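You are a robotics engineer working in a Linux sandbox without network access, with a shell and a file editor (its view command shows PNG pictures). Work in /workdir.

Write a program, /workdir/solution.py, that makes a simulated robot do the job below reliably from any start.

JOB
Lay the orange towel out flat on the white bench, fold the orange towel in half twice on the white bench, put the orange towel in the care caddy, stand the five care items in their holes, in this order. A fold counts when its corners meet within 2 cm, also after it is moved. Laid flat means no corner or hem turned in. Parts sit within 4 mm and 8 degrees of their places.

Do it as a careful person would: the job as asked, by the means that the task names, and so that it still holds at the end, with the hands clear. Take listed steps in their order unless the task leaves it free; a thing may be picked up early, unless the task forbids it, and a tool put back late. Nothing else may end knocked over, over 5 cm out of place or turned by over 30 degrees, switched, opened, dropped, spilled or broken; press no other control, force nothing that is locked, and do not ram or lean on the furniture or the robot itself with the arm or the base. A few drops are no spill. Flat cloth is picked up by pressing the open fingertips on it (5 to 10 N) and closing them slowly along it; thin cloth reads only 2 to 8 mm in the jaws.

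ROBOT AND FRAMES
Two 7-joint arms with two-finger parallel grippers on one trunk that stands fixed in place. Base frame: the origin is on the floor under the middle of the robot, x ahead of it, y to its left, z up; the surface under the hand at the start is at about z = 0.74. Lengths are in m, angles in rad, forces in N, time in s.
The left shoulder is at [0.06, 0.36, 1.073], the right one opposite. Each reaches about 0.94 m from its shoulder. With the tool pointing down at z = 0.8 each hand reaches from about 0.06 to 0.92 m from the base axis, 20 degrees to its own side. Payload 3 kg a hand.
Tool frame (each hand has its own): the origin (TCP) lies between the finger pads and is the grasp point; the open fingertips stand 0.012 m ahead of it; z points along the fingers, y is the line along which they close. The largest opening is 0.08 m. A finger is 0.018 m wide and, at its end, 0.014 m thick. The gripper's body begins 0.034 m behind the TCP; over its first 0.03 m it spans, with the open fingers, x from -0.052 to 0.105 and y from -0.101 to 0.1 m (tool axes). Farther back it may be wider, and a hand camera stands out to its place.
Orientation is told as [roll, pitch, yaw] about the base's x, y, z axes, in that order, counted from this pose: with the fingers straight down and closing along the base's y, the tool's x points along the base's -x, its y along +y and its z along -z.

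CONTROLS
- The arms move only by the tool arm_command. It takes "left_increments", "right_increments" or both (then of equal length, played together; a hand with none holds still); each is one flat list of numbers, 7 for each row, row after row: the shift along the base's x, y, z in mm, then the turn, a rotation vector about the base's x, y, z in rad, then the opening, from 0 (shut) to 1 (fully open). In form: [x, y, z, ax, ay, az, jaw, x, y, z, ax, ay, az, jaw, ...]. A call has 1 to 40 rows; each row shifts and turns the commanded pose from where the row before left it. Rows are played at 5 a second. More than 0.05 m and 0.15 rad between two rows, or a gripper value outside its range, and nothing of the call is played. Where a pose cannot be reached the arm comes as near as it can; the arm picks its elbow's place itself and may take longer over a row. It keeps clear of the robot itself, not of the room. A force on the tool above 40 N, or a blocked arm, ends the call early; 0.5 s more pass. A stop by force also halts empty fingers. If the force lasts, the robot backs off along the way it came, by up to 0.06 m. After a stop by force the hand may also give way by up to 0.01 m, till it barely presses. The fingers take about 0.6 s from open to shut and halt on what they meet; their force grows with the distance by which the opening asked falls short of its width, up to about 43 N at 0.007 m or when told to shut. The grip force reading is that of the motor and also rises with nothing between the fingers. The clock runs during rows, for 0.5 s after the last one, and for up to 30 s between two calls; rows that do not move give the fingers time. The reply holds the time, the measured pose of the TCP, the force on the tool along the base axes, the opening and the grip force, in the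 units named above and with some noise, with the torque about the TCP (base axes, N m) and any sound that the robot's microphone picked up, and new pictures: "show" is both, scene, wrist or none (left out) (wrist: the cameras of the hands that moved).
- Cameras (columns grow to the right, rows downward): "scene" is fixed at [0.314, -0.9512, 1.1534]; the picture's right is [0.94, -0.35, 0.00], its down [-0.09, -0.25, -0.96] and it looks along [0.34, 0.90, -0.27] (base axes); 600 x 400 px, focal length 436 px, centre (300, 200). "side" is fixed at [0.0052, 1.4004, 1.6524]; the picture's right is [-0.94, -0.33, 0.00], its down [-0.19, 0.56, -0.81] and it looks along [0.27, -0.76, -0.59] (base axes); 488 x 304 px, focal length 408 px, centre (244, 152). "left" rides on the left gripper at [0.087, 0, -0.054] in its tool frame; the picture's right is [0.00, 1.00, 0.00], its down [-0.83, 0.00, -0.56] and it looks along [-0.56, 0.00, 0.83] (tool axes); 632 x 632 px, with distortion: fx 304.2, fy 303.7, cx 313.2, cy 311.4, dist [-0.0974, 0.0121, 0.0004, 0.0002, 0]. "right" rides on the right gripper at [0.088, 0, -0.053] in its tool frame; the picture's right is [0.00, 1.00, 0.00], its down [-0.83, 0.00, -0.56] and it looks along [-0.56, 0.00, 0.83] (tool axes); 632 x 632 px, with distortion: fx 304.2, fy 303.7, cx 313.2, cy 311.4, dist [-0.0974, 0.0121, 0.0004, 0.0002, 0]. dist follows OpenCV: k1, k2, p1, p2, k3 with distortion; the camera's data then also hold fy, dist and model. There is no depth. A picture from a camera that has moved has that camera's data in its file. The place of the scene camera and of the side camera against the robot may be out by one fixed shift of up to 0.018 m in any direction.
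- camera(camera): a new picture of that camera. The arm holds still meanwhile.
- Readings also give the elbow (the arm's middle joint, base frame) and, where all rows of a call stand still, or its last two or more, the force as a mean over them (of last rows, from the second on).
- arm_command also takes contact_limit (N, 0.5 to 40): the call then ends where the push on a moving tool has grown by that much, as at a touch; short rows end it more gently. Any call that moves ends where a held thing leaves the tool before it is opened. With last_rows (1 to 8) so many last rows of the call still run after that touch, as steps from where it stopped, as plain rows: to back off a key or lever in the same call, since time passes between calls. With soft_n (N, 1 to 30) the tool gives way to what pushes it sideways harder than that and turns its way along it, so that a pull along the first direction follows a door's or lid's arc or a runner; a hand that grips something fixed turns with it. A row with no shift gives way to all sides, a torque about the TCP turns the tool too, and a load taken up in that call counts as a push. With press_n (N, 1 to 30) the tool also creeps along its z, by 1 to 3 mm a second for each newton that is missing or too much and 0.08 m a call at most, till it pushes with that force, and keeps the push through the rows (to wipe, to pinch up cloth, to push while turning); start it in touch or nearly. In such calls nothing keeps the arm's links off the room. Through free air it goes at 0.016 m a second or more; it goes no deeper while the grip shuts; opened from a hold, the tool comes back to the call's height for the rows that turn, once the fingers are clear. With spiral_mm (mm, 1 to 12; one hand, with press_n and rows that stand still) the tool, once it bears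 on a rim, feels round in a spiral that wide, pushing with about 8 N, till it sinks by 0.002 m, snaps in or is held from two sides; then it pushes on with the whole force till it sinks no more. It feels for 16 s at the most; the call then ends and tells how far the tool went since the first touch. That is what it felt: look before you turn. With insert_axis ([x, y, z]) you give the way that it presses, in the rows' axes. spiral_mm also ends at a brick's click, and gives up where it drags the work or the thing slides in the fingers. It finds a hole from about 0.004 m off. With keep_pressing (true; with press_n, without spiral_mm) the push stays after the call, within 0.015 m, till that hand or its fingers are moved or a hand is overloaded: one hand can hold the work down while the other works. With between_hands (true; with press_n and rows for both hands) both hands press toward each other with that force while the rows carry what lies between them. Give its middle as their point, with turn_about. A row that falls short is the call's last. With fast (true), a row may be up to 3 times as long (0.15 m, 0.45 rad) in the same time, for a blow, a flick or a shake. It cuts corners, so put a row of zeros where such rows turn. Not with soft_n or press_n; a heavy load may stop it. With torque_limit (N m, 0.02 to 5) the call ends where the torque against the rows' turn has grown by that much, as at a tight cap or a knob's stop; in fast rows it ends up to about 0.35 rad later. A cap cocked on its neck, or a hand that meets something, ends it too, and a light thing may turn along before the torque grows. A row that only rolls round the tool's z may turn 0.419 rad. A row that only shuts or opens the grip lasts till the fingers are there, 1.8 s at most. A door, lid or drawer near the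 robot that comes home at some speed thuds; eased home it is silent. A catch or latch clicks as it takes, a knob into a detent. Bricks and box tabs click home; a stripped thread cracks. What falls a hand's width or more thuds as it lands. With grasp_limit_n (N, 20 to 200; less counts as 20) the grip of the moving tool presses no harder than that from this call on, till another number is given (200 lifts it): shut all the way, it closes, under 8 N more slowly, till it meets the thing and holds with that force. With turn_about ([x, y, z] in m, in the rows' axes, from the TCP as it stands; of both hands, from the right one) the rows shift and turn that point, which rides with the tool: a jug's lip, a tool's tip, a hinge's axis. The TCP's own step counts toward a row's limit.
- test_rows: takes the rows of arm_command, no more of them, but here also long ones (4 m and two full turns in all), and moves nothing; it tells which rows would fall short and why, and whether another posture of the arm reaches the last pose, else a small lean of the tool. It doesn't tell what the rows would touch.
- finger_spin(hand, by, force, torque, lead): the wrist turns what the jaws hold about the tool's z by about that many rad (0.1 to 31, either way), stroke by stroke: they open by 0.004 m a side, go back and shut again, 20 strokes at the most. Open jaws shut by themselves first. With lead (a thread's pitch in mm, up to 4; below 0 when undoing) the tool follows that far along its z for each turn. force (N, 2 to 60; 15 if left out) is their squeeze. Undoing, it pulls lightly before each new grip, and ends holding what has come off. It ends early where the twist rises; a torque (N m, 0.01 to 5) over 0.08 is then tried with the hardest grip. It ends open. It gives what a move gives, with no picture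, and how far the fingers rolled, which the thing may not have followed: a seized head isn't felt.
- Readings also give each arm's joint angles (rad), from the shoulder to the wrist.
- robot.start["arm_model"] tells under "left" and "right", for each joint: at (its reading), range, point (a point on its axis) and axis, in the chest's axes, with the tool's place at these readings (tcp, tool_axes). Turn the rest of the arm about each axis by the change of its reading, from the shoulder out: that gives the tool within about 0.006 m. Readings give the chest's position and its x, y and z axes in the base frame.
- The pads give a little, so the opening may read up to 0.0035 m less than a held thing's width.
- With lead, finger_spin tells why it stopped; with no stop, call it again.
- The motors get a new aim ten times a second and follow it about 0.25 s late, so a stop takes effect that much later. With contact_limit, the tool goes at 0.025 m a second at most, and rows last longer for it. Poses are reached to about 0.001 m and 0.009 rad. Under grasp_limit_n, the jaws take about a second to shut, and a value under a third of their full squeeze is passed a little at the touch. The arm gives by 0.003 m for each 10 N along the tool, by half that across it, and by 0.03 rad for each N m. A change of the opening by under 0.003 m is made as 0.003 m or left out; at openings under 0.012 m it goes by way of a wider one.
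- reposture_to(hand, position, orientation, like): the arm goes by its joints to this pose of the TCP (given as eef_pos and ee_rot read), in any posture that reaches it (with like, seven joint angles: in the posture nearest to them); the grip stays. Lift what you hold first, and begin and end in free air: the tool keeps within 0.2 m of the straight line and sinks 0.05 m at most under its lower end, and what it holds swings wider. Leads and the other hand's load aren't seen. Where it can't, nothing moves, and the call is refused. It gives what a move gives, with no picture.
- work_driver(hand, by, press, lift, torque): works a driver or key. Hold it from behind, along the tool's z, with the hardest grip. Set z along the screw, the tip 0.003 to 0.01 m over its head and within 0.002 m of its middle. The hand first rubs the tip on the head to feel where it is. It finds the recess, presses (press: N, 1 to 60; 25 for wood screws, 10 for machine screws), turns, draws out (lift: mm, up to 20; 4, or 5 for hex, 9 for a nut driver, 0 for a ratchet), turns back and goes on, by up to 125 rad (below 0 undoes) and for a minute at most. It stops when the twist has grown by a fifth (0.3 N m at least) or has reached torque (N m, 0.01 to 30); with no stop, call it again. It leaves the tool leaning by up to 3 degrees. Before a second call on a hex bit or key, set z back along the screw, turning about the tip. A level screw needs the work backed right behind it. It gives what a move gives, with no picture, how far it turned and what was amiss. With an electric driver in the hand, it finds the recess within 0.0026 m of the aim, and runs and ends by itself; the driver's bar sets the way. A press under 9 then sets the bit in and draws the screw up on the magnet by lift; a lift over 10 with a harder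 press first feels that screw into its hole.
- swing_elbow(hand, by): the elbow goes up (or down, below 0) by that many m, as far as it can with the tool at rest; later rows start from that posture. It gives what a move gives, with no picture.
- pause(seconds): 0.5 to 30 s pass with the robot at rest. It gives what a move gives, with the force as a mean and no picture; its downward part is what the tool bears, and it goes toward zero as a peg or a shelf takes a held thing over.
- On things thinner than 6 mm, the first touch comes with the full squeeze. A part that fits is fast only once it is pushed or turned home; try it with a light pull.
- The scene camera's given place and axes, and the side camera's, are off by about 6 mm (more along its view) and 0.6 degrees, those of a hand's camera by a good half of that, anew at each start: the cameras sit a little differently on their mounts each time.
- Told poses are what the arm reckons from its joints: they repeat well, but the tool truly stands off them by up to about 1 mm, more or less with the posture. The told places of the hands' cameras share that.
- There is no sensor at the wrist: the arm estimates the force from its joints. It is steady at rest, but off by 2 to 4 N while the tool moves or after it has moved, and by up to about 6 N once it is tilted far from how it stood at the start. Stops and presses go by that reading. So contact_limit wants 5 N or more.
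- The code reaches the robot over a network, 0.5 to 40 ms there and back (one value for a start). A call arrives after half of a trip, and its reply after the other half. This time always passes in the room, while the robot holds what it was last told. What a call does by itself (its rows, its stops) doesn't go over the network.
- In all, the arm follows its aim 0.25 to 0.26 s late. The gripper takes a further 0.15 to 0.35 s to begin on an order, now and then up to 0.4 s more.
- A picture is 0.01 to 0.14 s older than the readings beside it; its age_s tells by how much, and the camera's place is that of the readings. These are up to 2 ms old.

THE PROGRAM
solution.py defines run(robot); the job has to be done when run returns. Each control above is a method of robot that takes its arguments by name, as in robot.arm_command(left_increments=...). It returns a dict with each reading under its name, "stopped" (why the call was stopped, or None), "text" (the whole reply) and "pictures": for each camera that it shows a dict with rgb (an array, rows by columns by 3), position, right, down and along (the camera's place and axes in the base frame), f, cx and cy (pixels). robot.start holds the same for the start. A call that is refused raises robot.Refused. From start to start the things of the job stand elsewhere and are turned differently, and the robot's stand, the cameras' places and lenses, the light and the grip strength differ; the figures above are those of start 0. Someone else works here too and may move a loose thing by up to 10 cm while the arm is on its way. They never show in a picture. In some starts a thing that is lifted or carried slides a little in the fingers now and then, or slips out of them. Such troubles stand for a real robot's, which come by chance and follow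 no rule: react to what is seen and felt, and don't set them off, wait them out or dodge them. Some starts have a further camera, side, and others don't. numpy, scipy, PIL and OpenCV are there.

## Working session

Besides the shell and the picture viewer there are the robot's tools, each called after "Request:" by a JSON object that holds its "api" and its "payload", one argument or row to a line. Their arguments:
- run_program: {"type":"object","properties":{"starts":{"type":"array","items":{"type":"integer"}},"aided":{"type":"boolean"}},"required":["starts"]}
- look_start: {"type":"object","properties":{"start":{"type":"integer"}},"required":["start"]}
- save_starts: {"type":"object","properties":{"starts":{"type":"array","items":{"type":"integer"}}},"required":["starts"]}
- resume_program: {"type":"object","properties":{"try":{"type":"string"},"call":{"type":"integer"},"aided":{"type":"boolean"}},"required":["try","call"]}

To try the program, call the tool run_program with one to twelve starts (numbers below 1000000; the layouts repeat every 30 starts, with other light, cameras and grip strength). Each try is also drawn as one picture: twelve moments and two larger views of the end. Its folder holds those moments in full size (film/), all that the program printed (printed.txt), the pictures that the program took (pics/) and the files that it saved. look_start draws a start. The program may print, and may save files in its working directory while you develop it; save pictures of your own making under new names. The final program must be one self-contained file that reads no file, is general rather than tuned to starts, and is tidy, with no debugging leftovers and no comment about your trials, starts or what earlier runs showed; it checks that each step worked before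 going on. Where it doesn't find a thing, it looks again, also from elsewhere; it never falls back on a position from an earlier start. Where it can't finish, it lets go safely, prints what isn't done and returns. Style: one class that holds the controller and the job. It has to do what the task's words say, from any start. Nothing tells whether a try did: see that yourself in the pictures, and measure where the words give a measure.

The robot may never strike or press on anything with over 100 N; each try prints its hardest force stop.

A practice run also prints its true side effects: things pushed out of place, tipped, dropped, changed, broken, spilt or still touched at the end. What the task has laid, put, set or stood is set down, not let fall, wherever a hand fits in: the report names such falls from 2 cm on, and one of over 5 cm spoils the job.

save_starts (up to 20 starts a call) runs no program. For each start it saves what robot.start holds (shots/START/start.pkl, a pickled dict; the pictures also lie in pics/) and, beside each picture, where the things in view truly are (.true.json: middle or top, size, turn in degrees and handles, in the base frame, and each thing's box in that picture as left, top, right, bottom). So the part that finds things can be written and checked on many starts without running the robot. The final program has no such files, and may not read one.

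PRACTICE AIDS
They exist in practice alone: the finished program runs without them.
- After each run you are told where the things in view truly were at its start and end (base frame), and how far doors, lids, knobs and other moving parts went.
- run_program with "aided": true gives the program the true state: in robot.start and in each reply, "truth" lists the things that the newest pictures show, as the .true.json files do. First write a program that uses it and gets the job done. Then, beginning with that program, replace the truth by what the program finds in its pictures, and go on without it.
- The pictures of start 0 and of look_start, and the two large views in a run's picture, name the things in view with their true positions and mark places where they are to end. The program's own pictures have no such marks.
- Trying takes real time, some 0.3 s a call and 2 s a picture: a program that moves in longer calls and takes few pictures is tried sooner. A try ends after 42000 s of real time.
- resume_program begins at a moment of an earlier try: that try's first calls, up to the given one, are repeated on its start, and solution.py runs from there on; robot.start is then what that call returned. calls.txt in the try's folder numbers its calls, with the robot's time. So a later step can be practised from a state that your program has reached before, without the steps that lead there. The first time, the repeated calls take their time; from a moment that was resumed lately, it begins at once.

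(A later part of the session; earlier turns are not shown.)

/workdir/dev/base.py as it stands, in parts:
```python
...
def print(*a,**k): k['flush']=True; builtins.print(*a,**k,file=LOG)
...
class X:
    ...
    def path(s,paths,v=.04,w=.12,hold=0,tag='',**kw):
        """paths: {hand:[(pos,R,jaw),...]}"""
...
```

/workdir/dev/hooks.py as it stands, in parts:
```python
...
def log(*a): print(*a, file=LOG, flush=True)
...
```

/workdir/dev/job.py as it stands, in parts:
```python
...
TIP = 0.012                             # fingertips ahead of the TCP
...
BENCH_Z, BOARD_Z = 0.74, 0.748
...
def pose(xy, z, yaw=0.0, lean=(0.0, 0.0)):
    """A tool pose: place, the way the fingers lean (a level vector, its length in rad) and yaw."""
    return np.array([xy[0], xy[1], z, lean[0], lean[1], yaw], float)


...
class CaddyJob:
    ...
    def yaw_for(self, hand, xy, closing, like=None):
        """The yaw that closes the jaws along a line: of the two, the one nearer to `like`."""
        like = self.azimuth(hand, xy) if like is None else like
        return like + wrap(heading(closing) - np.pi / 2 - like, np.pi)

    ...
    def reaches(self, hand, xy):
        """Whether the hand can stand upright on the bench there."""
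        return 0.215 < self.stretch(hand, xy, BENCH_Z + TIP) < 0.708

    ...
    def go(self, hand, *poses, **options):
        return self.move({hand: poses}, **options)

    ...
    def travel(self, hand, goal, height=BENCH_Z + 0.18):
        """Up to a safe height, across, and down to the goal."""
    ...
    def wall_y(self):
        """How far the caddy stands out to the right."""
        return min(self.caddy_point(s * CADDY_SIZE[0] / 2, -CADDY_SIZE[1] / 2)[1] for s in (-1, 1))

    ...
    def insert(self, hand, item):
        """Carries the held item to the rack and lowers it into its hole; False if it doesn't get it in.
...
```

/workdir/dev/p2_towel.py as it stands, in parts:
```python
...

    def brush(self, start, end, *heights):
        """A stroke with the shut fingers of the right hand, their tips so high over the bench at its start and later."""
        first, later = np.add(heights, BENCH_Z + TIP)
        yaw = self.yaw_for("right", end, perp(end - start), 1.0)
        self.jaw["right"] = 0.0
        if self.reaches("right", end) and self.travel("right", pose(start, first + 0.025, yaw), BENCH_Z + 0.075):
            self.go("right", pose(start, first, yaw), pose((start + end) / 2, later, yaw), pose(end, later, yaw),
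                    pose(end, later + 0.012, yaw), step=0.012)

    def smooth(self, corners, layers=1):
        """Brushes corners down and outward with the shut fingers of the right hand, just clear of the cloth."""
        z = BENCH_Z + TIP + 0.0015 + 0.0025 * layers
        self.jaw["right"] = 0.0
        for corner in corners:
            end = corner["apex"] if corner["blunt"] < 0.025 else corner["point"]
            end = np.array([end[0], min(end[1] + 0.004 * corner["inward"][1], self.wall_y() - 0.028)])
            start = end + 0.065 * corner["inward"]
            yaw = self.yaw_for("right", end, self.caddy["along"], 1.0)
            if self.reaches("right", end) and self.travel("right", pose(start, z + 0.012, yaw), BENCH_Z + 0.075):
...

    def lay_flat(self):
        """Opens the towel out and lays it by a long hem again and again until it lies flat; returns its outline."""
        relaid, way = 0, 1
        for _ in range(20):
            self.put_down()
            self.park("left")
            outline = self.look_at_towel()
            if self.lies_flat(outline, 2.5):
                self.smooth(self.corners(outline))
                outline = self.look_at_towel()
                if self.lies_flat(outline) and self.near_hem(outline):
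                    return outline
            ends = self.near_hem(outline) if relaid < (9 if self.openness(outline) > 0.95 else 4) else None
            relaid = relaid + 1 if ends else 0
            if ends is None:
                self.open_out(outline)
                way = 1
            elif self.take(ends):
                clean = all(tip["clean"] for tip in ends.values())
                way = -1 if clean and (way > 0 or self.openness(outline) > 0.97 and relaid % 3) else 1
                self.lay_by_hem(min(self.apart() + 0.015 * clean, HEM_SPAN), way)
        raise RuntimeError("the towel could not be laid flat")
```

```bash
cd /workdir/dev; python3 - <<'E'
s=open('p2_towel.py').read()
a=s.index('    def brush'); b=s.index('    def lay_flat')
s=s[:a]+'''    def brush(self, start, end, *heights):
        """A stroke with the shut fingers of the right hand, their tips so high over the bench at its start and later."""
        first, later = np.add(heights, BENCH_Z + TIP)
        end = np.array([end[0], min(end[1], self.wall_y() - 0.028)])
        yaw = self.yaw_for("right", end, self.caddy["along"], 1.0)
        self.jaw["right"] = 0.0
        if self.reaches("right", end) and self.travel("right", pose(start, first + 0.02, yaw), BENCH_Z + 0.075):
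            self.go("right", pose(start, first, yaw), pose((start + end) / 2, later, yaw), pose(end, later, yaw),
                    pose(end, later + 0.012, yaw), step=0.012)

    def smooth(self, corners, layers=1):
        """Brushes corners down and outward, just clear of the cloth."""
        height = 0.0015 + 0.0025 * layers
        for corner in corners:
            end = corner["apex"] if corner["blunt"] < 0.025 else corner["point"]
            self.brush(end + 0.065 * corner["inward"], end + 0.003 * corner["inward"], height, height)

'''+s[b:]
open('p2_towel.py','w').write(s)
E
cd ../runs; for s in 483 493; do echo == $s; awk '/^ERRS/{f=1} f' 064_start$s/log.txt | grep -v "^      #\|PIC\|fit_edges" | cut -c1-170 | head -40; done
```

```text
== 483
ERRS gree[ 1 -2 -4] mini[ 1 -4 -2] ceda[ 1 -2 -5] sued[ 1 -3 -2] roun[ 1 -3 -1] CADDY False
> stand green 
> close_on left green [ 0.493  0.198  0.833  0.     0.    -0.785] 
< close_on True t=5926 #2634 real=16120
      TEXT ['heard: thud']
DROP green solution bottle 0.4296426774438826
< stand False t=5933 #2638 real=16132
ERRS gree[-33   8 -60] mini[ 1 -3 -3] ceda[ 0 -2 -6] sued[ 1 -3 -3] roun[ 2 -3 -3] CADDY False
> stand green 
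> set_upright green [0.382 0.028 0.769] 2.8623 
> close_on left green [ 0.39   0.025  0.772  0.    -0.    -0.279] 
< close_on True t=5953 #2651 real=16152
> set_down left 0.0830 -1.5708 
      TEXT ['left hand out of reach, approached as far as the arm can: row 8 (row 8: the arm would meet the other arm; short by 0.001 m and 0.105 rad)']
      TEXT ['left hand out of reach, approached as far as the arm can: row 1 (row 1: the arm would meet the other arm; short by 0.004 m and 0.0 rad)']
< set_down None t=5965 #2656 real=16168
< set_upright None t=5965 #2656 real=16168
< stand False t=5965 #2656 real=16168
      TEXT ['left hand out of reach, approached as far as the arm can: row 1 (row 1: the arm would meet the other arm; short by 0.013 m and 0.0 rad)']
      TEXT ['left hand out of reach, approached as far as the arm can: row 1 (row 1: the arm would meet the other arm; short by 0.013 m and 0.0 rad)']
      TEXT ['left hand out of reach, approached as far as the arm can: row 1 (row 1: the arm would meet the other arm; short by 0.013 m and 0.0 rad)']
      TEXT ['left hand out of reach, approached as far as the arm can: row 1 (row 1: the arm would meet the other arm; short by 0.013 m and 0.0 rad)']
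      TEXT ['left hand out of reach, approached as far as the arm can: row 1 (row 1: the arm would meet the other arm; short by 0.013 m and 0.0 rad)']
      TEXT ['left hand out of reach, approached as far as the arm can: row 1 (row 1: the arm would meet the other arm; short by 0.013 m and 0.0 rad)']
      TEXT ['left hand out of reach, approached as far as the arm can: row 1 (row 1: the arm would meet the other arm; short by 0.013 m and 0.0 rad)']
      TEXT ['left hand out of reach, approached as far as the arm can: row 1 (row 1: the arm would meet the other arm; short by 0.013 m and 0.0 rad)']
ERRS sued[ 36 152 -77] roun[ 25  50 -23] CADDY [0.5 1.8]
> stand suede {suede: [0.477 0.349 0.731], round: [0.577 0.249 0.804]} 
      TEXT ['left hand out of reach, approached as far as the arm can: row 1 (row 1: the arm would meet the other arm; short by 0.013 m and 0.0 rad)']
> set_upright suede [0.48  0.341 0.751] 4.0492 {suede: [0.477 0.349 0.731], round: [0.577 0.249 0.804]} 
      TEXT ['left hand out of reach, approached as far as the arm can: row 1 (row 1: the arm would meet the other arm; short by 0.023 m and 0.0 rad)']
      TEXT ['left hand out of reach, approached as far as the arm can: row 1 (row 1: the arm would meet the other arm; short by 0.013 m and 0.0 rad)']
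      TEXT ['right hand out of reach, approached as far as the arm can: row 31 (row 31: the arm would meet the other arm; short by 0.008 m and 0.035 rad)']
< set_upright None t=5989 #2677 real=16197
< stand False t=5989 #2677 real=16197
      TEXT ['left hand out of reach, approached as far as the arm can: row 1 (row 1: the arm would meet the other arm; short by 0.01 m and 0.0 rad)']
      TEXT ['left hand out of reach, approached as far as the arm can: row 1 (row 1: the arm would meet the other arm; short by 0.01 m and 0.0 rad)']
      TEXT ['left hand out of reach, approached as far as the arm can: row 1 (row 1: the arm would meet the other arm; short by 0.01 m and 0.0 rad)']
      TEXT ['left hand out of reach, approached as far as the arm can: row 1 (row 1: the arm would meet the other arm; short by 0.01 m and 0.0 rad)']
      TEXT ['left hand out of reach, approached as far as the arm can: row 1 (row 1: the arm would meet the other arm; short by 0.01 m and 0.0 rad)']
== 493
ERRS gree[-1 -2 -3] mini[-2 -2 -1] ceda[-1 -1 -4] sued[-1 -1  0] roun[-1 -2 -5] CADDY False
> stand green 
> close_on left green [ 0.492  0.148  0.834  0.     0.    -1.571] 
< close_on True t=673 #315 real=1592
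      TEXT ['heard: thud']
DROP green solution bottle 0.2736899133641004
< stand False t=680 #319 real=1602
ERRS gree[-40   4 -59] mini[-2 -1  1] ceda[-1 -1 -1] sued[-2 -2 -1] roun[-1 -2 -3] CADDY False
> stand green 
> set_upright green [0.396 0.05  0.765] 2.9671 
> close_on left green [ 0.475  0.036  0.768  0.    -0.    -3.316] 
      TEXT ["stopped in row 5 (left hand): the force on the tool changed by as much as was asked; the commanded pose now lies on the row's line, as far along as the tool 
< close_on False t=704 #334 real=1623
> close_on right green [ 0.475  0.036  0.768  0.    -0.     2.967] 
      TEXT ["stopped in row 5 (right hand): the force on the tool changed by as much as was asked; the commanded pose now lies on the row's line, as far along as the tool
< close_on False t=722 #341 real=1634
< set_upright None t=722 #341 real=1634
< stand False t=722 #341 real=1634
ERRS gree[-40   5 -59] mini[-1 -2  1] ceda[-1 -2 -1] sued[-2 -2  1] roun[ 0 -2 -6] CADDY False
> stand green 
> set_upright green [0.396 0.05  0.765] 2.9671 
> close_on left green [ 0.474  0.036  0.768  0.    -0.    -3.316] 
      TEXT ["stopped in row 5 (left hand): the force on the tool changed by as much as was asked; the commanded pose now lies on the row's line, as far along as the tool 
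< close_on False t=754 #357 real=1660
> close_on right green [ 0.474  0.036  0.768  0.    -0.     2.967] 
      TEXT ["stopped in row 5 (right hand): the force on the tool changed by as much as was asked; the commanded pose now lies on the row's line, as far along as the tool
< close_on False t=772 #364 real=1670
< set_upright None t=772 #364 real=1670
< stand False t=772 #364 real=1670
ERRS gree[-40   4 -55] mini[-1 -1 -2] ceda[-1 -1 -2] sued[-2 -2  0] roun[-1 -2 -4] CADDY False
> stand green 
> set_upright green [0.396 0.05  0.769] 2.9845 
> close_on left green [ 0.475  0.037  0.772  0.    -0.    -3.299] 
      TEXT ["stopped in row 7 (left hand): the force on the tool changed by as much as was asked; the commanded pose now lies on the row's line, as far along as the tool 
< close_on False t=802 #379 real=1694
> close_on right green [ 0.475  0.037  0.772  0.    -0.     2.985] 
      TEXT ["stopped in row 6 (right hand): the force on the tool changed by as much as was asked; the commanded pose now lies on the row's line, as far along as the tool
< close_on False t=820 #386 real=1706
< set_upright None t=820 #386 real=1706
< stand False t=820 #386 real=1706
```

```bash
cd /workdir/runs; awk '/^ERRS/{f=1} f' 064_start483/log.txt | awk '/> set_upright green/{f=1} f' | grep "^      #\|^>" | cut -c1-175 | head -14; for s in 481 486 494 500; do echo == $s; grep -A3 "^> set_down .* -\?[01]\.[0-9]*$" 064_start$s/log.txt | grep -v "^--" | cut -c1-165 | sed 's/F\[.*Q//' | head -8; done
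```

```text
> set_upright green [0.382 0.028 0.769] 2.8623 
      #2647 t=5947.0 l[ 0.39   0.026  0.911 -0.001 -0.002 -0.272] F[-0.4, 1.9, -1.7] w0.0341 g0  Q [ 1.06  0.04 -0.26  2.49  0.02  0.61  0.5 ]
> close_on left green [ 0.39   0.025  0.772  0.    -0.    -0.279] 
      #2648 t=5948.6 l[ 0.39   0.025  0.801 -0.004  0.001 -0.283] F[-0.9, 2.1, -2.2] w0.0341 g0  Q [ 1.04  0.34 -0.22  2.48  0.22  0.34  0.35]
      #2649 t=5950.7 l[ 0.39   0.026  0.772 -0.004  0.001 -0.283] F[-0.1, 0.8, -1.4] w0.0341 g0 {'contact_limit': 7} Q [ 1.    0.42 -0.17  2.46  0.26  0.28  0.31]
      #2650 t=5952.0 l[ 0.39   0.026  0.772 -0.004  0.001 -0.283] F[-0.2, 0.9, -1.2] w0.0178 g34  Q [ 1.    0.42 -0.17  2.46  0.26  0.28  0.31]
      #2651 t=5953.1 l[ 0.39   0.026  0.807 -0.005  0.001 -0.283] F[0.1, 0.3, -6.2] w0.0178 g34  Q [ 1.04  0.32 -0.22  2.48  0.21  0.35  0.36]
> set_down left 0.0830 -1.5708 
      #2652 t=5958.1 l[ 0.342 -0.197  0.954 -0.009 -0.007 -2.664] F[0.4, 2.2, -5.3] w0.0178 g34  Q [ 1.12  0.35 -0.02  1.9   0.02  0.88 -1.58]
      #2653 t=5960.2 l[ 0.341 -0.198  0.941  0.844  0.428 -2.675] F[0.5, 0.9, -1.9] w0.0178 g34  Q [ 1.57  0.55 -0.27  1.77 -0.83  1.24 -0.91]
      #2654 t=5962.5 l[ 0.341 -0.199  0.901  0.844  0.423 -2.678] F[-1.3, 2.3, -1.9] w0.0178 g34 {'contact_limit': 6} Q [ 1.56  0.62 -0.26  1.77 -0.84  1.19 -0.86]
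      #2655 t=5963.8 l[ 0.341 -0.199  0.901  0.844  0.423 -2.678] F[-1.2, 2.2, -1.2] w0.0319 g0  Q [ 1.56  0.62 -0.26  1.77 -0.84  1.19 -0.86]
      #2656 t=5964.6 l[ 0.334 -0.201  0.906  0.844  0.423 -2.678] F[-2.3, 1.6, -1.8] w0.0319 g0  Q [ 1.56  0.61 -0.26  1.76 -0.83  1.21 -0.86]
      #2657 t=5965.8 l[ 0.334 -0.201  0.907  0.843  0.424 -2.677] F[-2.4, 1.1, -2.5] w0.0799 g0  Q [ 1.56  0.61 -0.26  1.76 -0.83  1.21 -0.86]
== 481
== 486
== 494
== 500
```

```bash
cd /workdir/runs; for s in 486 494 500; do echo == $s; awk '/^ERRS/{f=1} f' 064_start$s/log.txt | grep -v "^      #\|PIC\|fit_edges\|^< stand\|^< set_\|^< close_on True" | sed 's/^ERRS/E/; s/ real=.*//' | cut -c1-110 | head -42; done
```

```text
== 486
E gree[ 1  0 -2] mini[-20 -27 -53] ceda[-1  0 -8] sued[ 0 -1 -1] roun[ 2  0 -4] CADDY False
> stand green 
> close_on left green [ 0.492  0.349  0.835  0.     0.    -0.785] 
> insert left green 
      TEXT ["stopped in row 15 (left hand): the force on the tool changed by as much as was asked; the command
< insert True t=1542 #737
E gree[ 1  1 -2] mini[-21 -27 -55] ceda[ 0  0 -3] sued[-1  0 -1] roun[ 1  1 -2] CADDY False
> stand mini 
      TEXT ['right hand out of reach, approached as far as the arm can: row 19 (row 19: the arm would meet the
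> set_upright mini [0.231 0.243 0.758] 3.9968 
      TEXT ['right hand out of reach, approached as far as the arm can: row 1 (row 1: the arm would meet the o
      TEXT ['right hand out of reach, approached as far as the arm can: row 1 (row 1: the arm would meet the o
E gree[ 2  0 -3] mini[-18 -27 -52] ceda[ 1  1 -3] sued[ 0  0 -1] roun[ 2  2 -6] CADDY False
> stand mini 
      TEXT ['right hand out of reach, approached as far as the arm can: row 19 (row 19: the arm would meet the
> set_upright mini [0.231 0.243 0.761] 3.9968 
> close_on right mini [0.237 0.25  0.764 0.426 0.491 3.997] 
> set_down right 0.0710 0.9208 
      TEXT ['right hand out of reach, approached as far as the arm can: row 4 (row 4: the arm would meet the o
      TEXT ["stopped in row 7 (right hand): the force on the tool changed by as much as was asked; the command
E gree[ 2  0 -2] ceda[ 0  1 -6] sued[ 0 -1  1] roun[ 0  0 -2] mini[ 4  0 -2] CADDY [ 0.9 -1.3]
> stand mini 
> close_on left mini [ 0.441 -0.207  0.816  0.     0.    -1.571] 
DROP mini whitener bottle 0.6715565063838872
E gree[ 3 -1 -3] mini[ 12  30 -49] ceda[ 0  1 -5] sued[0 0 3] roun[ 2  1 -5] CADDY False
> stand mini 
> set_upright mini [0.492 0.132 0.767] 1.2392 
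> close_on left mini [ 0.489  0.123  0.77  -0.    -0.    -1.902] 
> set_down left 0.0710 -1.5708 
      TEXT ["stopped in row 7 (left hand): the force on the tool changed by as much as was asked; the commande
E gree[1 1 1] mini[ 4 -1 -2] ceda[ 0  1 -5] sued[0 0 1] roun[ 1  1 -1] CADDY False
> stand mini 
> close_on left mini [ 0.354 -0.04   0.816  0.     0.    -1.571] 
> insert left mini 
      TEXT ["stopped in row 15 (left hand): the force on the tool changed by as much as was asked; the command
< insert True t=1708 #828
E gree[1 1 0] mini[2 1 0] ceda[ 0  1 -4] sued[0 0 0] roun[ 1  1 -4] CADDY False
> stand cedar 
> close_on left cedar [0.366 0.349 0.795 0.    0.    0.017] 
> set_down left 0.0850 
STATE end L [-6  3  2]=7 R [-3 -1 -4]=5 in [ 0  5 -3]=6 out [-3  9  3]=10 z [10  7 11  8] w 79.9 79.9 | [0.527
END {mount: {left: [-0.001 -0.001 -0.001], right: [ 0.001 -0.002  0.002]}, near_x: 0.2440, right_y: -0.4090, c
== 494
E gree[ 1  0 -2] mini[ 0  0 -2] ceda[ 0  0 -3] sued[0 1 0] roun[ 1  0 -2] CADDY False
> stand green 
> close_on left green [ 0.543  0.3    0.835  0.     0.    -0.785] 
> insert left green 
      TEXT ["stopped in row 15 (left hand): the force on the tool changed by as much as was asked; the command
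< insert True t=1767 #834
E gree[ 1  0 -2] mini[ 1  0 -1] ceda[ 0  0 -3] sued[ 1  0 -1] roun[ 2  0 -3] CADDY False
> stand mini 
> close_on left mini [ 0.357  0.3    0.824  0.     0.    -1.178] 
> insert left mini 
      TEXT ["stopped in row 15 (left hand): the force on the tool changed by as much as was asked; the command
< insert True t=1800 #854
E gree[-1  0  2] mini[1 0 1] ceda[-2  1 -7] sued[1 0 0] roun[ 2  0 -2] CADDY False
> stand cedar 
> close_on right cedar [0.333 0.257 0.792 0.    0.    1.536] 
DROP cedar block 0.34262846068910524
E gree[1 0 0] mini[1 1 2] ceda[  1  -1 -25] sued[ 1  0 -1] roun[ 1 -1 -1] CADDY False
> stand cedar 
> set_upright cedar [0.416 0.296 0.763] 1.7453 
E gree[ 0 -1  0] mini[1 0 1] ceda[  1  -2 -24] sued[ 1  0 -2] roun[ 1 -1  0] CADDY False
> stand cedar 
> set_upright cedar [0.417 0.295 0.764] 1.7279 
E gree[ 1  0 -1] mini[1 0 1] ceda[  0  -1 -25] sued[0 0 0] roun[ 1  0 -2] CADDY False
> stand cedar 
> set_upright cedar [0.417 0.295 0.763] 1.7279 
E gree[1 0 0] mini[1 0 0] ceda[  1  -1 -24] sued[ 0  0 -3] roun[ 1  0 -3] CADDY False
> stand cedar 
> set_upright cedar [0.425 0.241 0.764] 4.8695 
> close_on left cedar [ 0.424  0.25   0.767 -0.102  0.642 -1.414] 
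> set_down left 0.0460 0.9208 
      TEXT ["stopped in row 6 (left hand): the force on the tool changed by as much as was asked; the commande
E gree[ 0  0 -3] mini[-1  0  2] ceda[-2  3 -4] sued[ 1  0 -1] roun[ 1 -1 -2] CADDY [ 1.  -5.5]
> stand cedar 
> close_on left cedar [ 0.392 -0.097  0.789  0.     0.    -0.942] 
> insert left cedar 
      TEXT ["stopped in row 8 (left hand): the force on the tool changed by as much as was asked; the commande
      TEXT ["stopped in row 11 (left hand): the force on the tool changed by as much as was asked; the command
< insert True t=1940 #937
E gree[ 0  0 -3] mini[-1  0  3] ceda[ 0  1 -1] sued[ 1  1 -2] roun[ 2  0 -4] CADDY [ 0.5 -0.5]
> stand suede 
> close_on left suede [ 0.432  0.309  0.802  0.     0.    -1.571] 
      TEXT ['heard: thud']
== 500
E gree[ 1  0 -2] mini[ 1  0 -3] ceda[ 1  1 -5] roun[ 1  0 -4] sued[ 3 -6  7] CADDY [ 0.8 -0.5]
> stand green 
> close_on left green [ 0.592  0.199  0.835  0.     0.    -0.785] 
      TEXT ['heard: thud']
DROP green solution bottle 0.9992885461854085
E gree[  3 -24  -6] mini[ 1  0 -1] ceda[ 1  0 -4] sued[1 0 0] roun[ 1  0 -4] CADDY False
> stand green 
> close_on left green [ 0.624 -0.125  0.827  0.     0.    -1.571] 
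> insert left green 
< insert True t=2837 #1347
      TEXT ['left hand out of reach, approached as far as the arm can: row 6 (row 6: the arm is stretched; sho
E gree[  1 -29 -13] mini[ 1  0 -2] ceda[ 1  1 -5] roun[ 1 -1 -3] sued[ 0 -1 -1] CADDY False
> stand mini 
> close_on left mini [ 0.406  0.199  0.824  0.     0.    -1.178] 
      TEXT ['heard: thud']
DROP mini whitener bottle 0.7591199970995098
E gree[  2 -29 -14] mini[-29 -15 -51] ceda[ 2  1 -4] sued[-4 -2 26] roun[ 1 -1 -3] CADDY False
> stand mini 
> set_upright mini [ 0.505 -0.104  0.76 ] 3.6652 
> close_on left mini [ 0.563 -0.07   0.763  0.     0.    -2.618] 
> set_down left 0.0200 0.0000 
      TEXT ["stopped in row 8 (left hand): the force on the tool changed by as much as was asked; the commande
E gree[  2 -29 -14] mini[-28 -17 -53] ceda[ 1  1 -4] sued[-3 -1 26] roun[ 1 -1 -3] CADDY False
> stand mini 
> set_upright mini [ 0.388 -0.233  0.757] 3.7525 
> close_on left mini [ 0.395 -0.228  0.76   0.532  0.373 -2.531] 
> set_down left 0.0710 0.9208 
      TEXT ["stopped in row 6 (left hand): the force on the tool changed by as much as was asked; the commande
E gree[  2 -29 -10] mini[ 1  0 -3] ceda[ 1  1 -3] sued[ 3 -2 -2] roun[ 2 -1 -3] CADDY False
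> stand mini 
> close_on left mini [ 0.442 -0.199  0.816  0.     0.    -1.571] 
> insert left mini 
      TEXT ["stopped in row 15 (left hand): the force on the tool changed by as much as was asked; the command
< insert True t=2969 #1428
E gree[  2 -28 -13] mini[ 2  0 -2] ceda[ 1  2 -4] roun[ 2  0 -4] sued[ 1 -1  0] CADDY False
> stand cedar 
> close_on left cedar [0.466 0.198 0.795 0.    0.    0.   ] 
> insert left cedar 
      TEXT ["stopped in row 9 (left hand): the force on the tool changed by as much as was asked; the commande
      TEXT ["stopped in row 4 (left hand): the force on the tool changed by as much as was asked; the commande
      TEXT ["stopped in row 4 (left hand): the force on the tool changed by as much as was asked; the commande
< insert True t=3020 #1463
```

```bash
cd /workdir/runs; python3 - <<'E'
import glob,re
n=0;ns=0
for f in sorted(glob.glob('*/log.txt')):
    L=open(f).read().split('\n'); item=None; t0=None; had=False; ev=[]
    for i,l in enumerate(L):
        if l.startswith('> stand '): item=l.split()[2]; had=True
        if l.startswith('< stand'): item=None
        if item and 'left the tool' in l:
            m=re.search(r't=([\d.]+) (.)\[(.*?)\]',L[i-1]); 
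            g=[x for x in L[:i] if x.startswith('> close_on')]
            nx=[x for x in L[i:] if x.startswith('ERRS')]
            e=re.search(item[:4]+r'\[.*?\]',nx[0]) if nx else None
            ev.append('%s %s at%s from%s then %s'%(item,m.group(2),' '.join(m.group(3).split()[:3]),' '.join(g[-1].split('[')[1].split()[:3]) if g else '',e and e.group(0)))
    n+=had; ns+=bool(ev)
    for e in ev: print(f[:12],e)
print(n,ns)
E
grep -n "> insert left green" -A8 064_start500/log.txt | cut -c1-140
```

```text
032_start113 green l at0.542 0.3 0.87 from0.542 0.299 0.835 then gree[ 0 -2 -4]
032_start113 mini r at0.342 0.31 0.859 from0.342 0.311 0.824 then mini[ 0 -3 -2]
032_start140 round l at0.652 0.197 0.854 from0.652 0.198 0.819 then roun[ 0  1 -3]
032_start173 suede l at0.562 0.032 0.903 from0.477 0.299 0.802 then sued[-2  0  0]
032_start214 round l at0.509 0.086 0.92 from0.552 0.35 0.819 then roun[ 17 -35  -2]
062_start450 green l at0.491 0.35 0.869 from0.492 0.35 0.835 then gree[-1  1 -2]
062_start450 green l at0.494 0.351 0.87 from0.494 0.351 0.835 then gree[-1  1 -1]
062_start456 cedar l at0.421 0.011 0.899 from0.356 -0.039 0.797 then ceda[  7   9 -18]
064_start481 mini r at0.507 0.128 0.926 from0.304 0.249 0.824 then mini[ -3 -29 -47]
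064_start496 mini l at0.357 0.147 0.844 from0.357 0.148 0.822 then mini[ 1  0 -5]
064_start498 green l at0.542 0.346 0.868 from0.543 0.347 0.833 then gree[ 2 -1 -2]
064_start498 green l at0.541 0.346 0.937 from0.542 0.346 0.835 then None
33 9
1923:> insert left green 
1924-      #1340 t=2824.0 l[ 0.611 -0.072  0.937 -0.001  0.002 -1.573] F[-1.0, 0.1, 0.6] w0.0179 g27  Q [ 0.84  0.61 -0.21  1.55  0.14  1.  
1925-   PIC 217 #1341 left insert ([[0.629, 0.065, 0.752], [0.623, 0.064, 0.759], [0.621, 0.072, 0.747], [0.627, 0.072, 0.749]], 0.26)
1926-< fit_edges ([0.671 0.003], 0.0000, 0.6637)
1927-      #1342 t=2826.1 l[ 0.671  0.089  0.937 -0.002 -0.    -1.566] F[-1.2, -0.5, 1.4] w0.0179 g27  Q [ 0.62  0.52 -0.24  1.71  0.15  0.9
1928-      #1343 t=2827.4 l[ 0.671  0.091  0.869 -0.    -0.002 -1.573] F[-1.4, 0.1, 0.5] w0.0179 g27  Q [ 0.62  0.62 -0.24  1.74  0.19  0.8 
1929-      #1344 t=2830.9 l[ 0.67   0.09   0.829  0.     0.005 -1.572] F[0.1, 1.5, 4.3] w0.0179 g27 {'contact_limit': 6} Q [ 0.61  0.69 -0.2
1930-      #1345 t=2833.5 l[ 0.671  0.09   0.824  0.002  0.005 -1.572] F[-0.9, 2.2, 5.5] w0.0179 g27 {'press_n': 8} Q [ 0.61  0.7  -0.21  1.
1931-      #1346 t=2835.2 l[ 0.671  0.09   0.824  0.     0.005 -1.572] F[-0.6, 0.7, 2.3] w0.0319 g0  Q [ 0.61  0.7  -0.22  1.73  0.2   0.74 
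```

```bash
cd /workdir/runs; python3 - <<'E'
import glob,re,sys
sys.path.insert(0,'/workdir/dev')
foot=dict(green=.087,mini=.076,cedar=.049,suede=.054,round=.071)
for f in sorted(glob.glob('064*/log.txt')):
    item=None; out=[]
    for l in open(f):
        if l.startswith('> insert'): item=l.split()[3]; out.append(item[:2]+':')
        elif l.startswith('< insert'): item=None
        elif item and ('press_n' in l or 'contact_limit' in l):
            z=float(re.search(r'[lr]\[(.*?)\]',l).group(1).split()[2]); out[-1]+='%s%.0f '%('p' if 'press' in l else '',1000*(z-foot[item]-.744))
    if out: print(f[9:12],*out)
E
grep -A5 "^> set_down left 0.0460" 064_start494/log.txt | cut -c1-150; awk '/^ERRS/{f=1} f' 064_start486/log.txt | awk '/> stand mini/{f=1} f' | grep "^      #\|^>" | cut -c1-150 | sed 's/F\[.*Q//' | head -22;  grep -n "CADDY \[" 064_start494/log.txt | cut -c1-130; grep -n "^> stand \|fit_edges (\[0.[56]" 064_start494/log.txt | tail -22 | cut -c1-70
```

```text
481 gr:0 p0  mi: mi:31 8 p8 
486 gr:0 p0  mi:0 p0 
490 gr:-1 p-1  mi:1 p0 
493 mi:5 p5 
494 gr:0 p0  mi:1 p1  ce:24 0 p0  su:0 p0 
496 gr:-1 p-1  mi:6 p6 
500 gr:-2 p-7  mi:0 p0  ce:21 22 21 -3 p-3  su:-1 p-1 
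501 gr:-2 p-2  mi:0 p0 
> set_down left 0.0460 0.9208 
      #910 t=1893.6 l[ 0.394 -0.096  0.916  0.005 -0.    -2.506] F[-1.9, 0.1, -1.2] w0.0320 g34  Q [ 0.34  0.32  0.6   2.15 -0.27  0.74 -1.38]
      #911 t=1896.1 l[ 0.394 -0.096  0.806 -0.744 -0.547 -2.509] F[-0.9, 0.6, -0.3] w0.0320 g34  Q [-0.07  0.9   0.83  2.    0.36  0.8  -2.17]
      #912 t=1897.9 l[ 0.394 -0.095  0.786 -0.743 -0.546 -2.508] F[0.3, 1.1, 0.2] w0.0320 g34 {'contact_limit': 6} Q [-0.05  0.94  0.8   1.98  0.34  0
      TEXT ["stopped in row 6 (left hand): the force on the tool changed by as much as was asked; the commanded pose now lies on the row's line, as fa
      #913 t=1899.0 l[ 0.394 -0.096  0.786 -0.743 -0.546 -2.508] F[0.2, 1.1, 0.8] w0.0461 g0  Q [-0.05  0.94  0.8   1.98  0.34  0.78 -2.18]
> stand mini 
      #744 t=1552.1 l[ 0.421  0.66   1.1   -0.005  0.004  0.003]  [-0.35 -0.27 -0.32  2.27 -0.1   1.13 -0.61]
      #745 t=1557.2 r[ 0.22   0.256  0.935 -0.003  0.003  1.801]  [ 0.76  0.49  0.61  1.86 -0.35  0.9  -0.26]
> set_upright mini [0.231 0.243 0.758] 3.9968 
      #747 t=1558.7 r[0.22  0.255 0.934 0.008 0.009 1.766]  [ 0.77  0.49  0.6   1.86 -0.36  0.88 -0.22]
      #748 t=1559.4 r[0.22  0.256 0.934 0.008 0.009 1.766]  [ 0.77  0.49  0.6   1.86 -0.36  0.88 -0.22]
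      #749 t=1563.7 r[ 0.419 -0.52   1.101  0.002  0.005 -0.005]  [-0.24 -0.5  -0.16  2.49 -0.08  1.15 -0.34]
      #750 t=1566.5 l[ 0.505  0.191  1.109 -0.3    0.006 -0.004]  [ 0.04 -0.07  0.28  2.    0.1   1.49  0.29]
      #752 t=1568.0 l[ 0.434  0.332  1.11  -0.3   -0.01   0.003]  [-0.06 -0.37  0.11  2.31  0.06  1.5   0.02]
      #754 t=1569.9 l[ 0.523  0.431  1.11  -0.302  0.002  0.003]  [-0.14 -0.08  0.01  2.02 -0.04  1.5  -0.12]
> stand mini 
      #756 t=1572.6 l[ 0.419  0.66   1.1    0.     0.002 -0.003]  [-0.36 -0.28 -0.31  2.28 -0.1   1.12 -0.62]
      #757 t=1576.9 r[ 0.221  0.256  0.936 -0.002 -0.008  1.805]  [ 0.76  0.5   0.61  1.85 -0.35  0.92 -0.26]
> set_upright mini [0.231 0.243 0.761] 3.9968 
      #759 t=1581.9 r[0.239 0.249 0.904 0.422 0.493 3.999]  [ 0.77  0.44  0.49  2.09 -1.57  0.38 -1.4 ]
> close_on right mini [0.237 0.25  0.764 0.426 0.491 3.997] 
      #760 t=1583.4 r[0.225 0.237 0.788 0.424 0.491 3.994]  [ 0.85  0.68  0.44  2.02 -1.97  0.45 -1.03]
      #761 t=1585.5 r[0.237 0.249 0.764 0.422 0.49  3.995]  [ 0.85  0.77  0.42  1.94 -2.    0.45 -1
      #762 t=1587.0 r[0.237 0.249 0.764 0.422 0.49  3.995]  [ 0.85  0.77  0.42  1.94 -2.    0.45 -1.03]
      #763 t=1588.1 r[0.237 0.249 0.799 0.423 0.489 3.993]  [ 0.84  0.68  0.43  1.98 -1.91  0.43 -1.1 ]
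> set_down right 0.0710 0.9208 
      #764 t=1589.4 r[0.237 0.249 0.922 0.424 0.49  3.993]  [ 0.77  0.4   0.5   2.11 -1.49  0.37 -1.46]
1333:ERRS gree[ 0  0 -3] mini[-1  0  2] ceda[-2  3 -4] sued[ 1  0 -1] roun[ 1 -1 -2] CADDY [ 1.  -5.5]
1368:ERRS gree[ 0  0 -3] mini[-1  0  3] ceda[ 0  1 -1] sued[ 1  1 -2] roun[ 2  0 -4] CADDY [ 0.5 -0.5]
1393:ERRS gree[ 0  1 -4] mini[ 1 -1  0] ceda[0 0 0] sued[1 0 0] roun[ 2 -1 -3] CADDY [ 1.5 -1.2]
1424:ERRS gree[0 0 1] mini[ 1 -1  1] ceda[ 1  0 -2] sued[0 0 1] roun[ 1 -1 -2] CADDY [ 1.3 -1.7]
1211:< fit_edges ([0.621 0.104], -0.0040, 0.6411)
1223:< fit_edges ([0.621 0.104], 0.0040, 0.7010)
1229:> stand cedar 
1249:< fit_edges ([0.621 0.104], 0.0040, 0.7071)
1255:> stand cedar 
1265:< fit_edges ([0.621 0.104], 0.0040, 0.6954)
1271:> stand cedar 
1281:< fit_edges ([0.621 0.104], 0.0040, 0.6969)
1287:> stand cedar 
1297:< fit_edges ([0.621 0.104], 0.0040, 0.7050)
1303:> stand cedar 
1328:< fit_edges ([0.627 0.117], 0.0000, 0.4666)
1334:> stand cedar 
1347:< fit_edges ([0.628 0.122], -0.0080, 0.6144)
1363:< fit_edges ([0.627 0.122], 0.0000, 0.6590)
1369:> stand suede 
1388:< fit_edges ([0.628 0.121], 0.0040, 0.6601)
1394:> stand suede 
1407:< fit_edges ([0.627 0.123], -0.0040, 0.5645)
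1419:< fit_edges ([0.627 0.121], 0.0040, 0.6031)
1425:> stand round 
1428:< fit_edges ([0.603 0.299], 0.0000, 0.8713)
```

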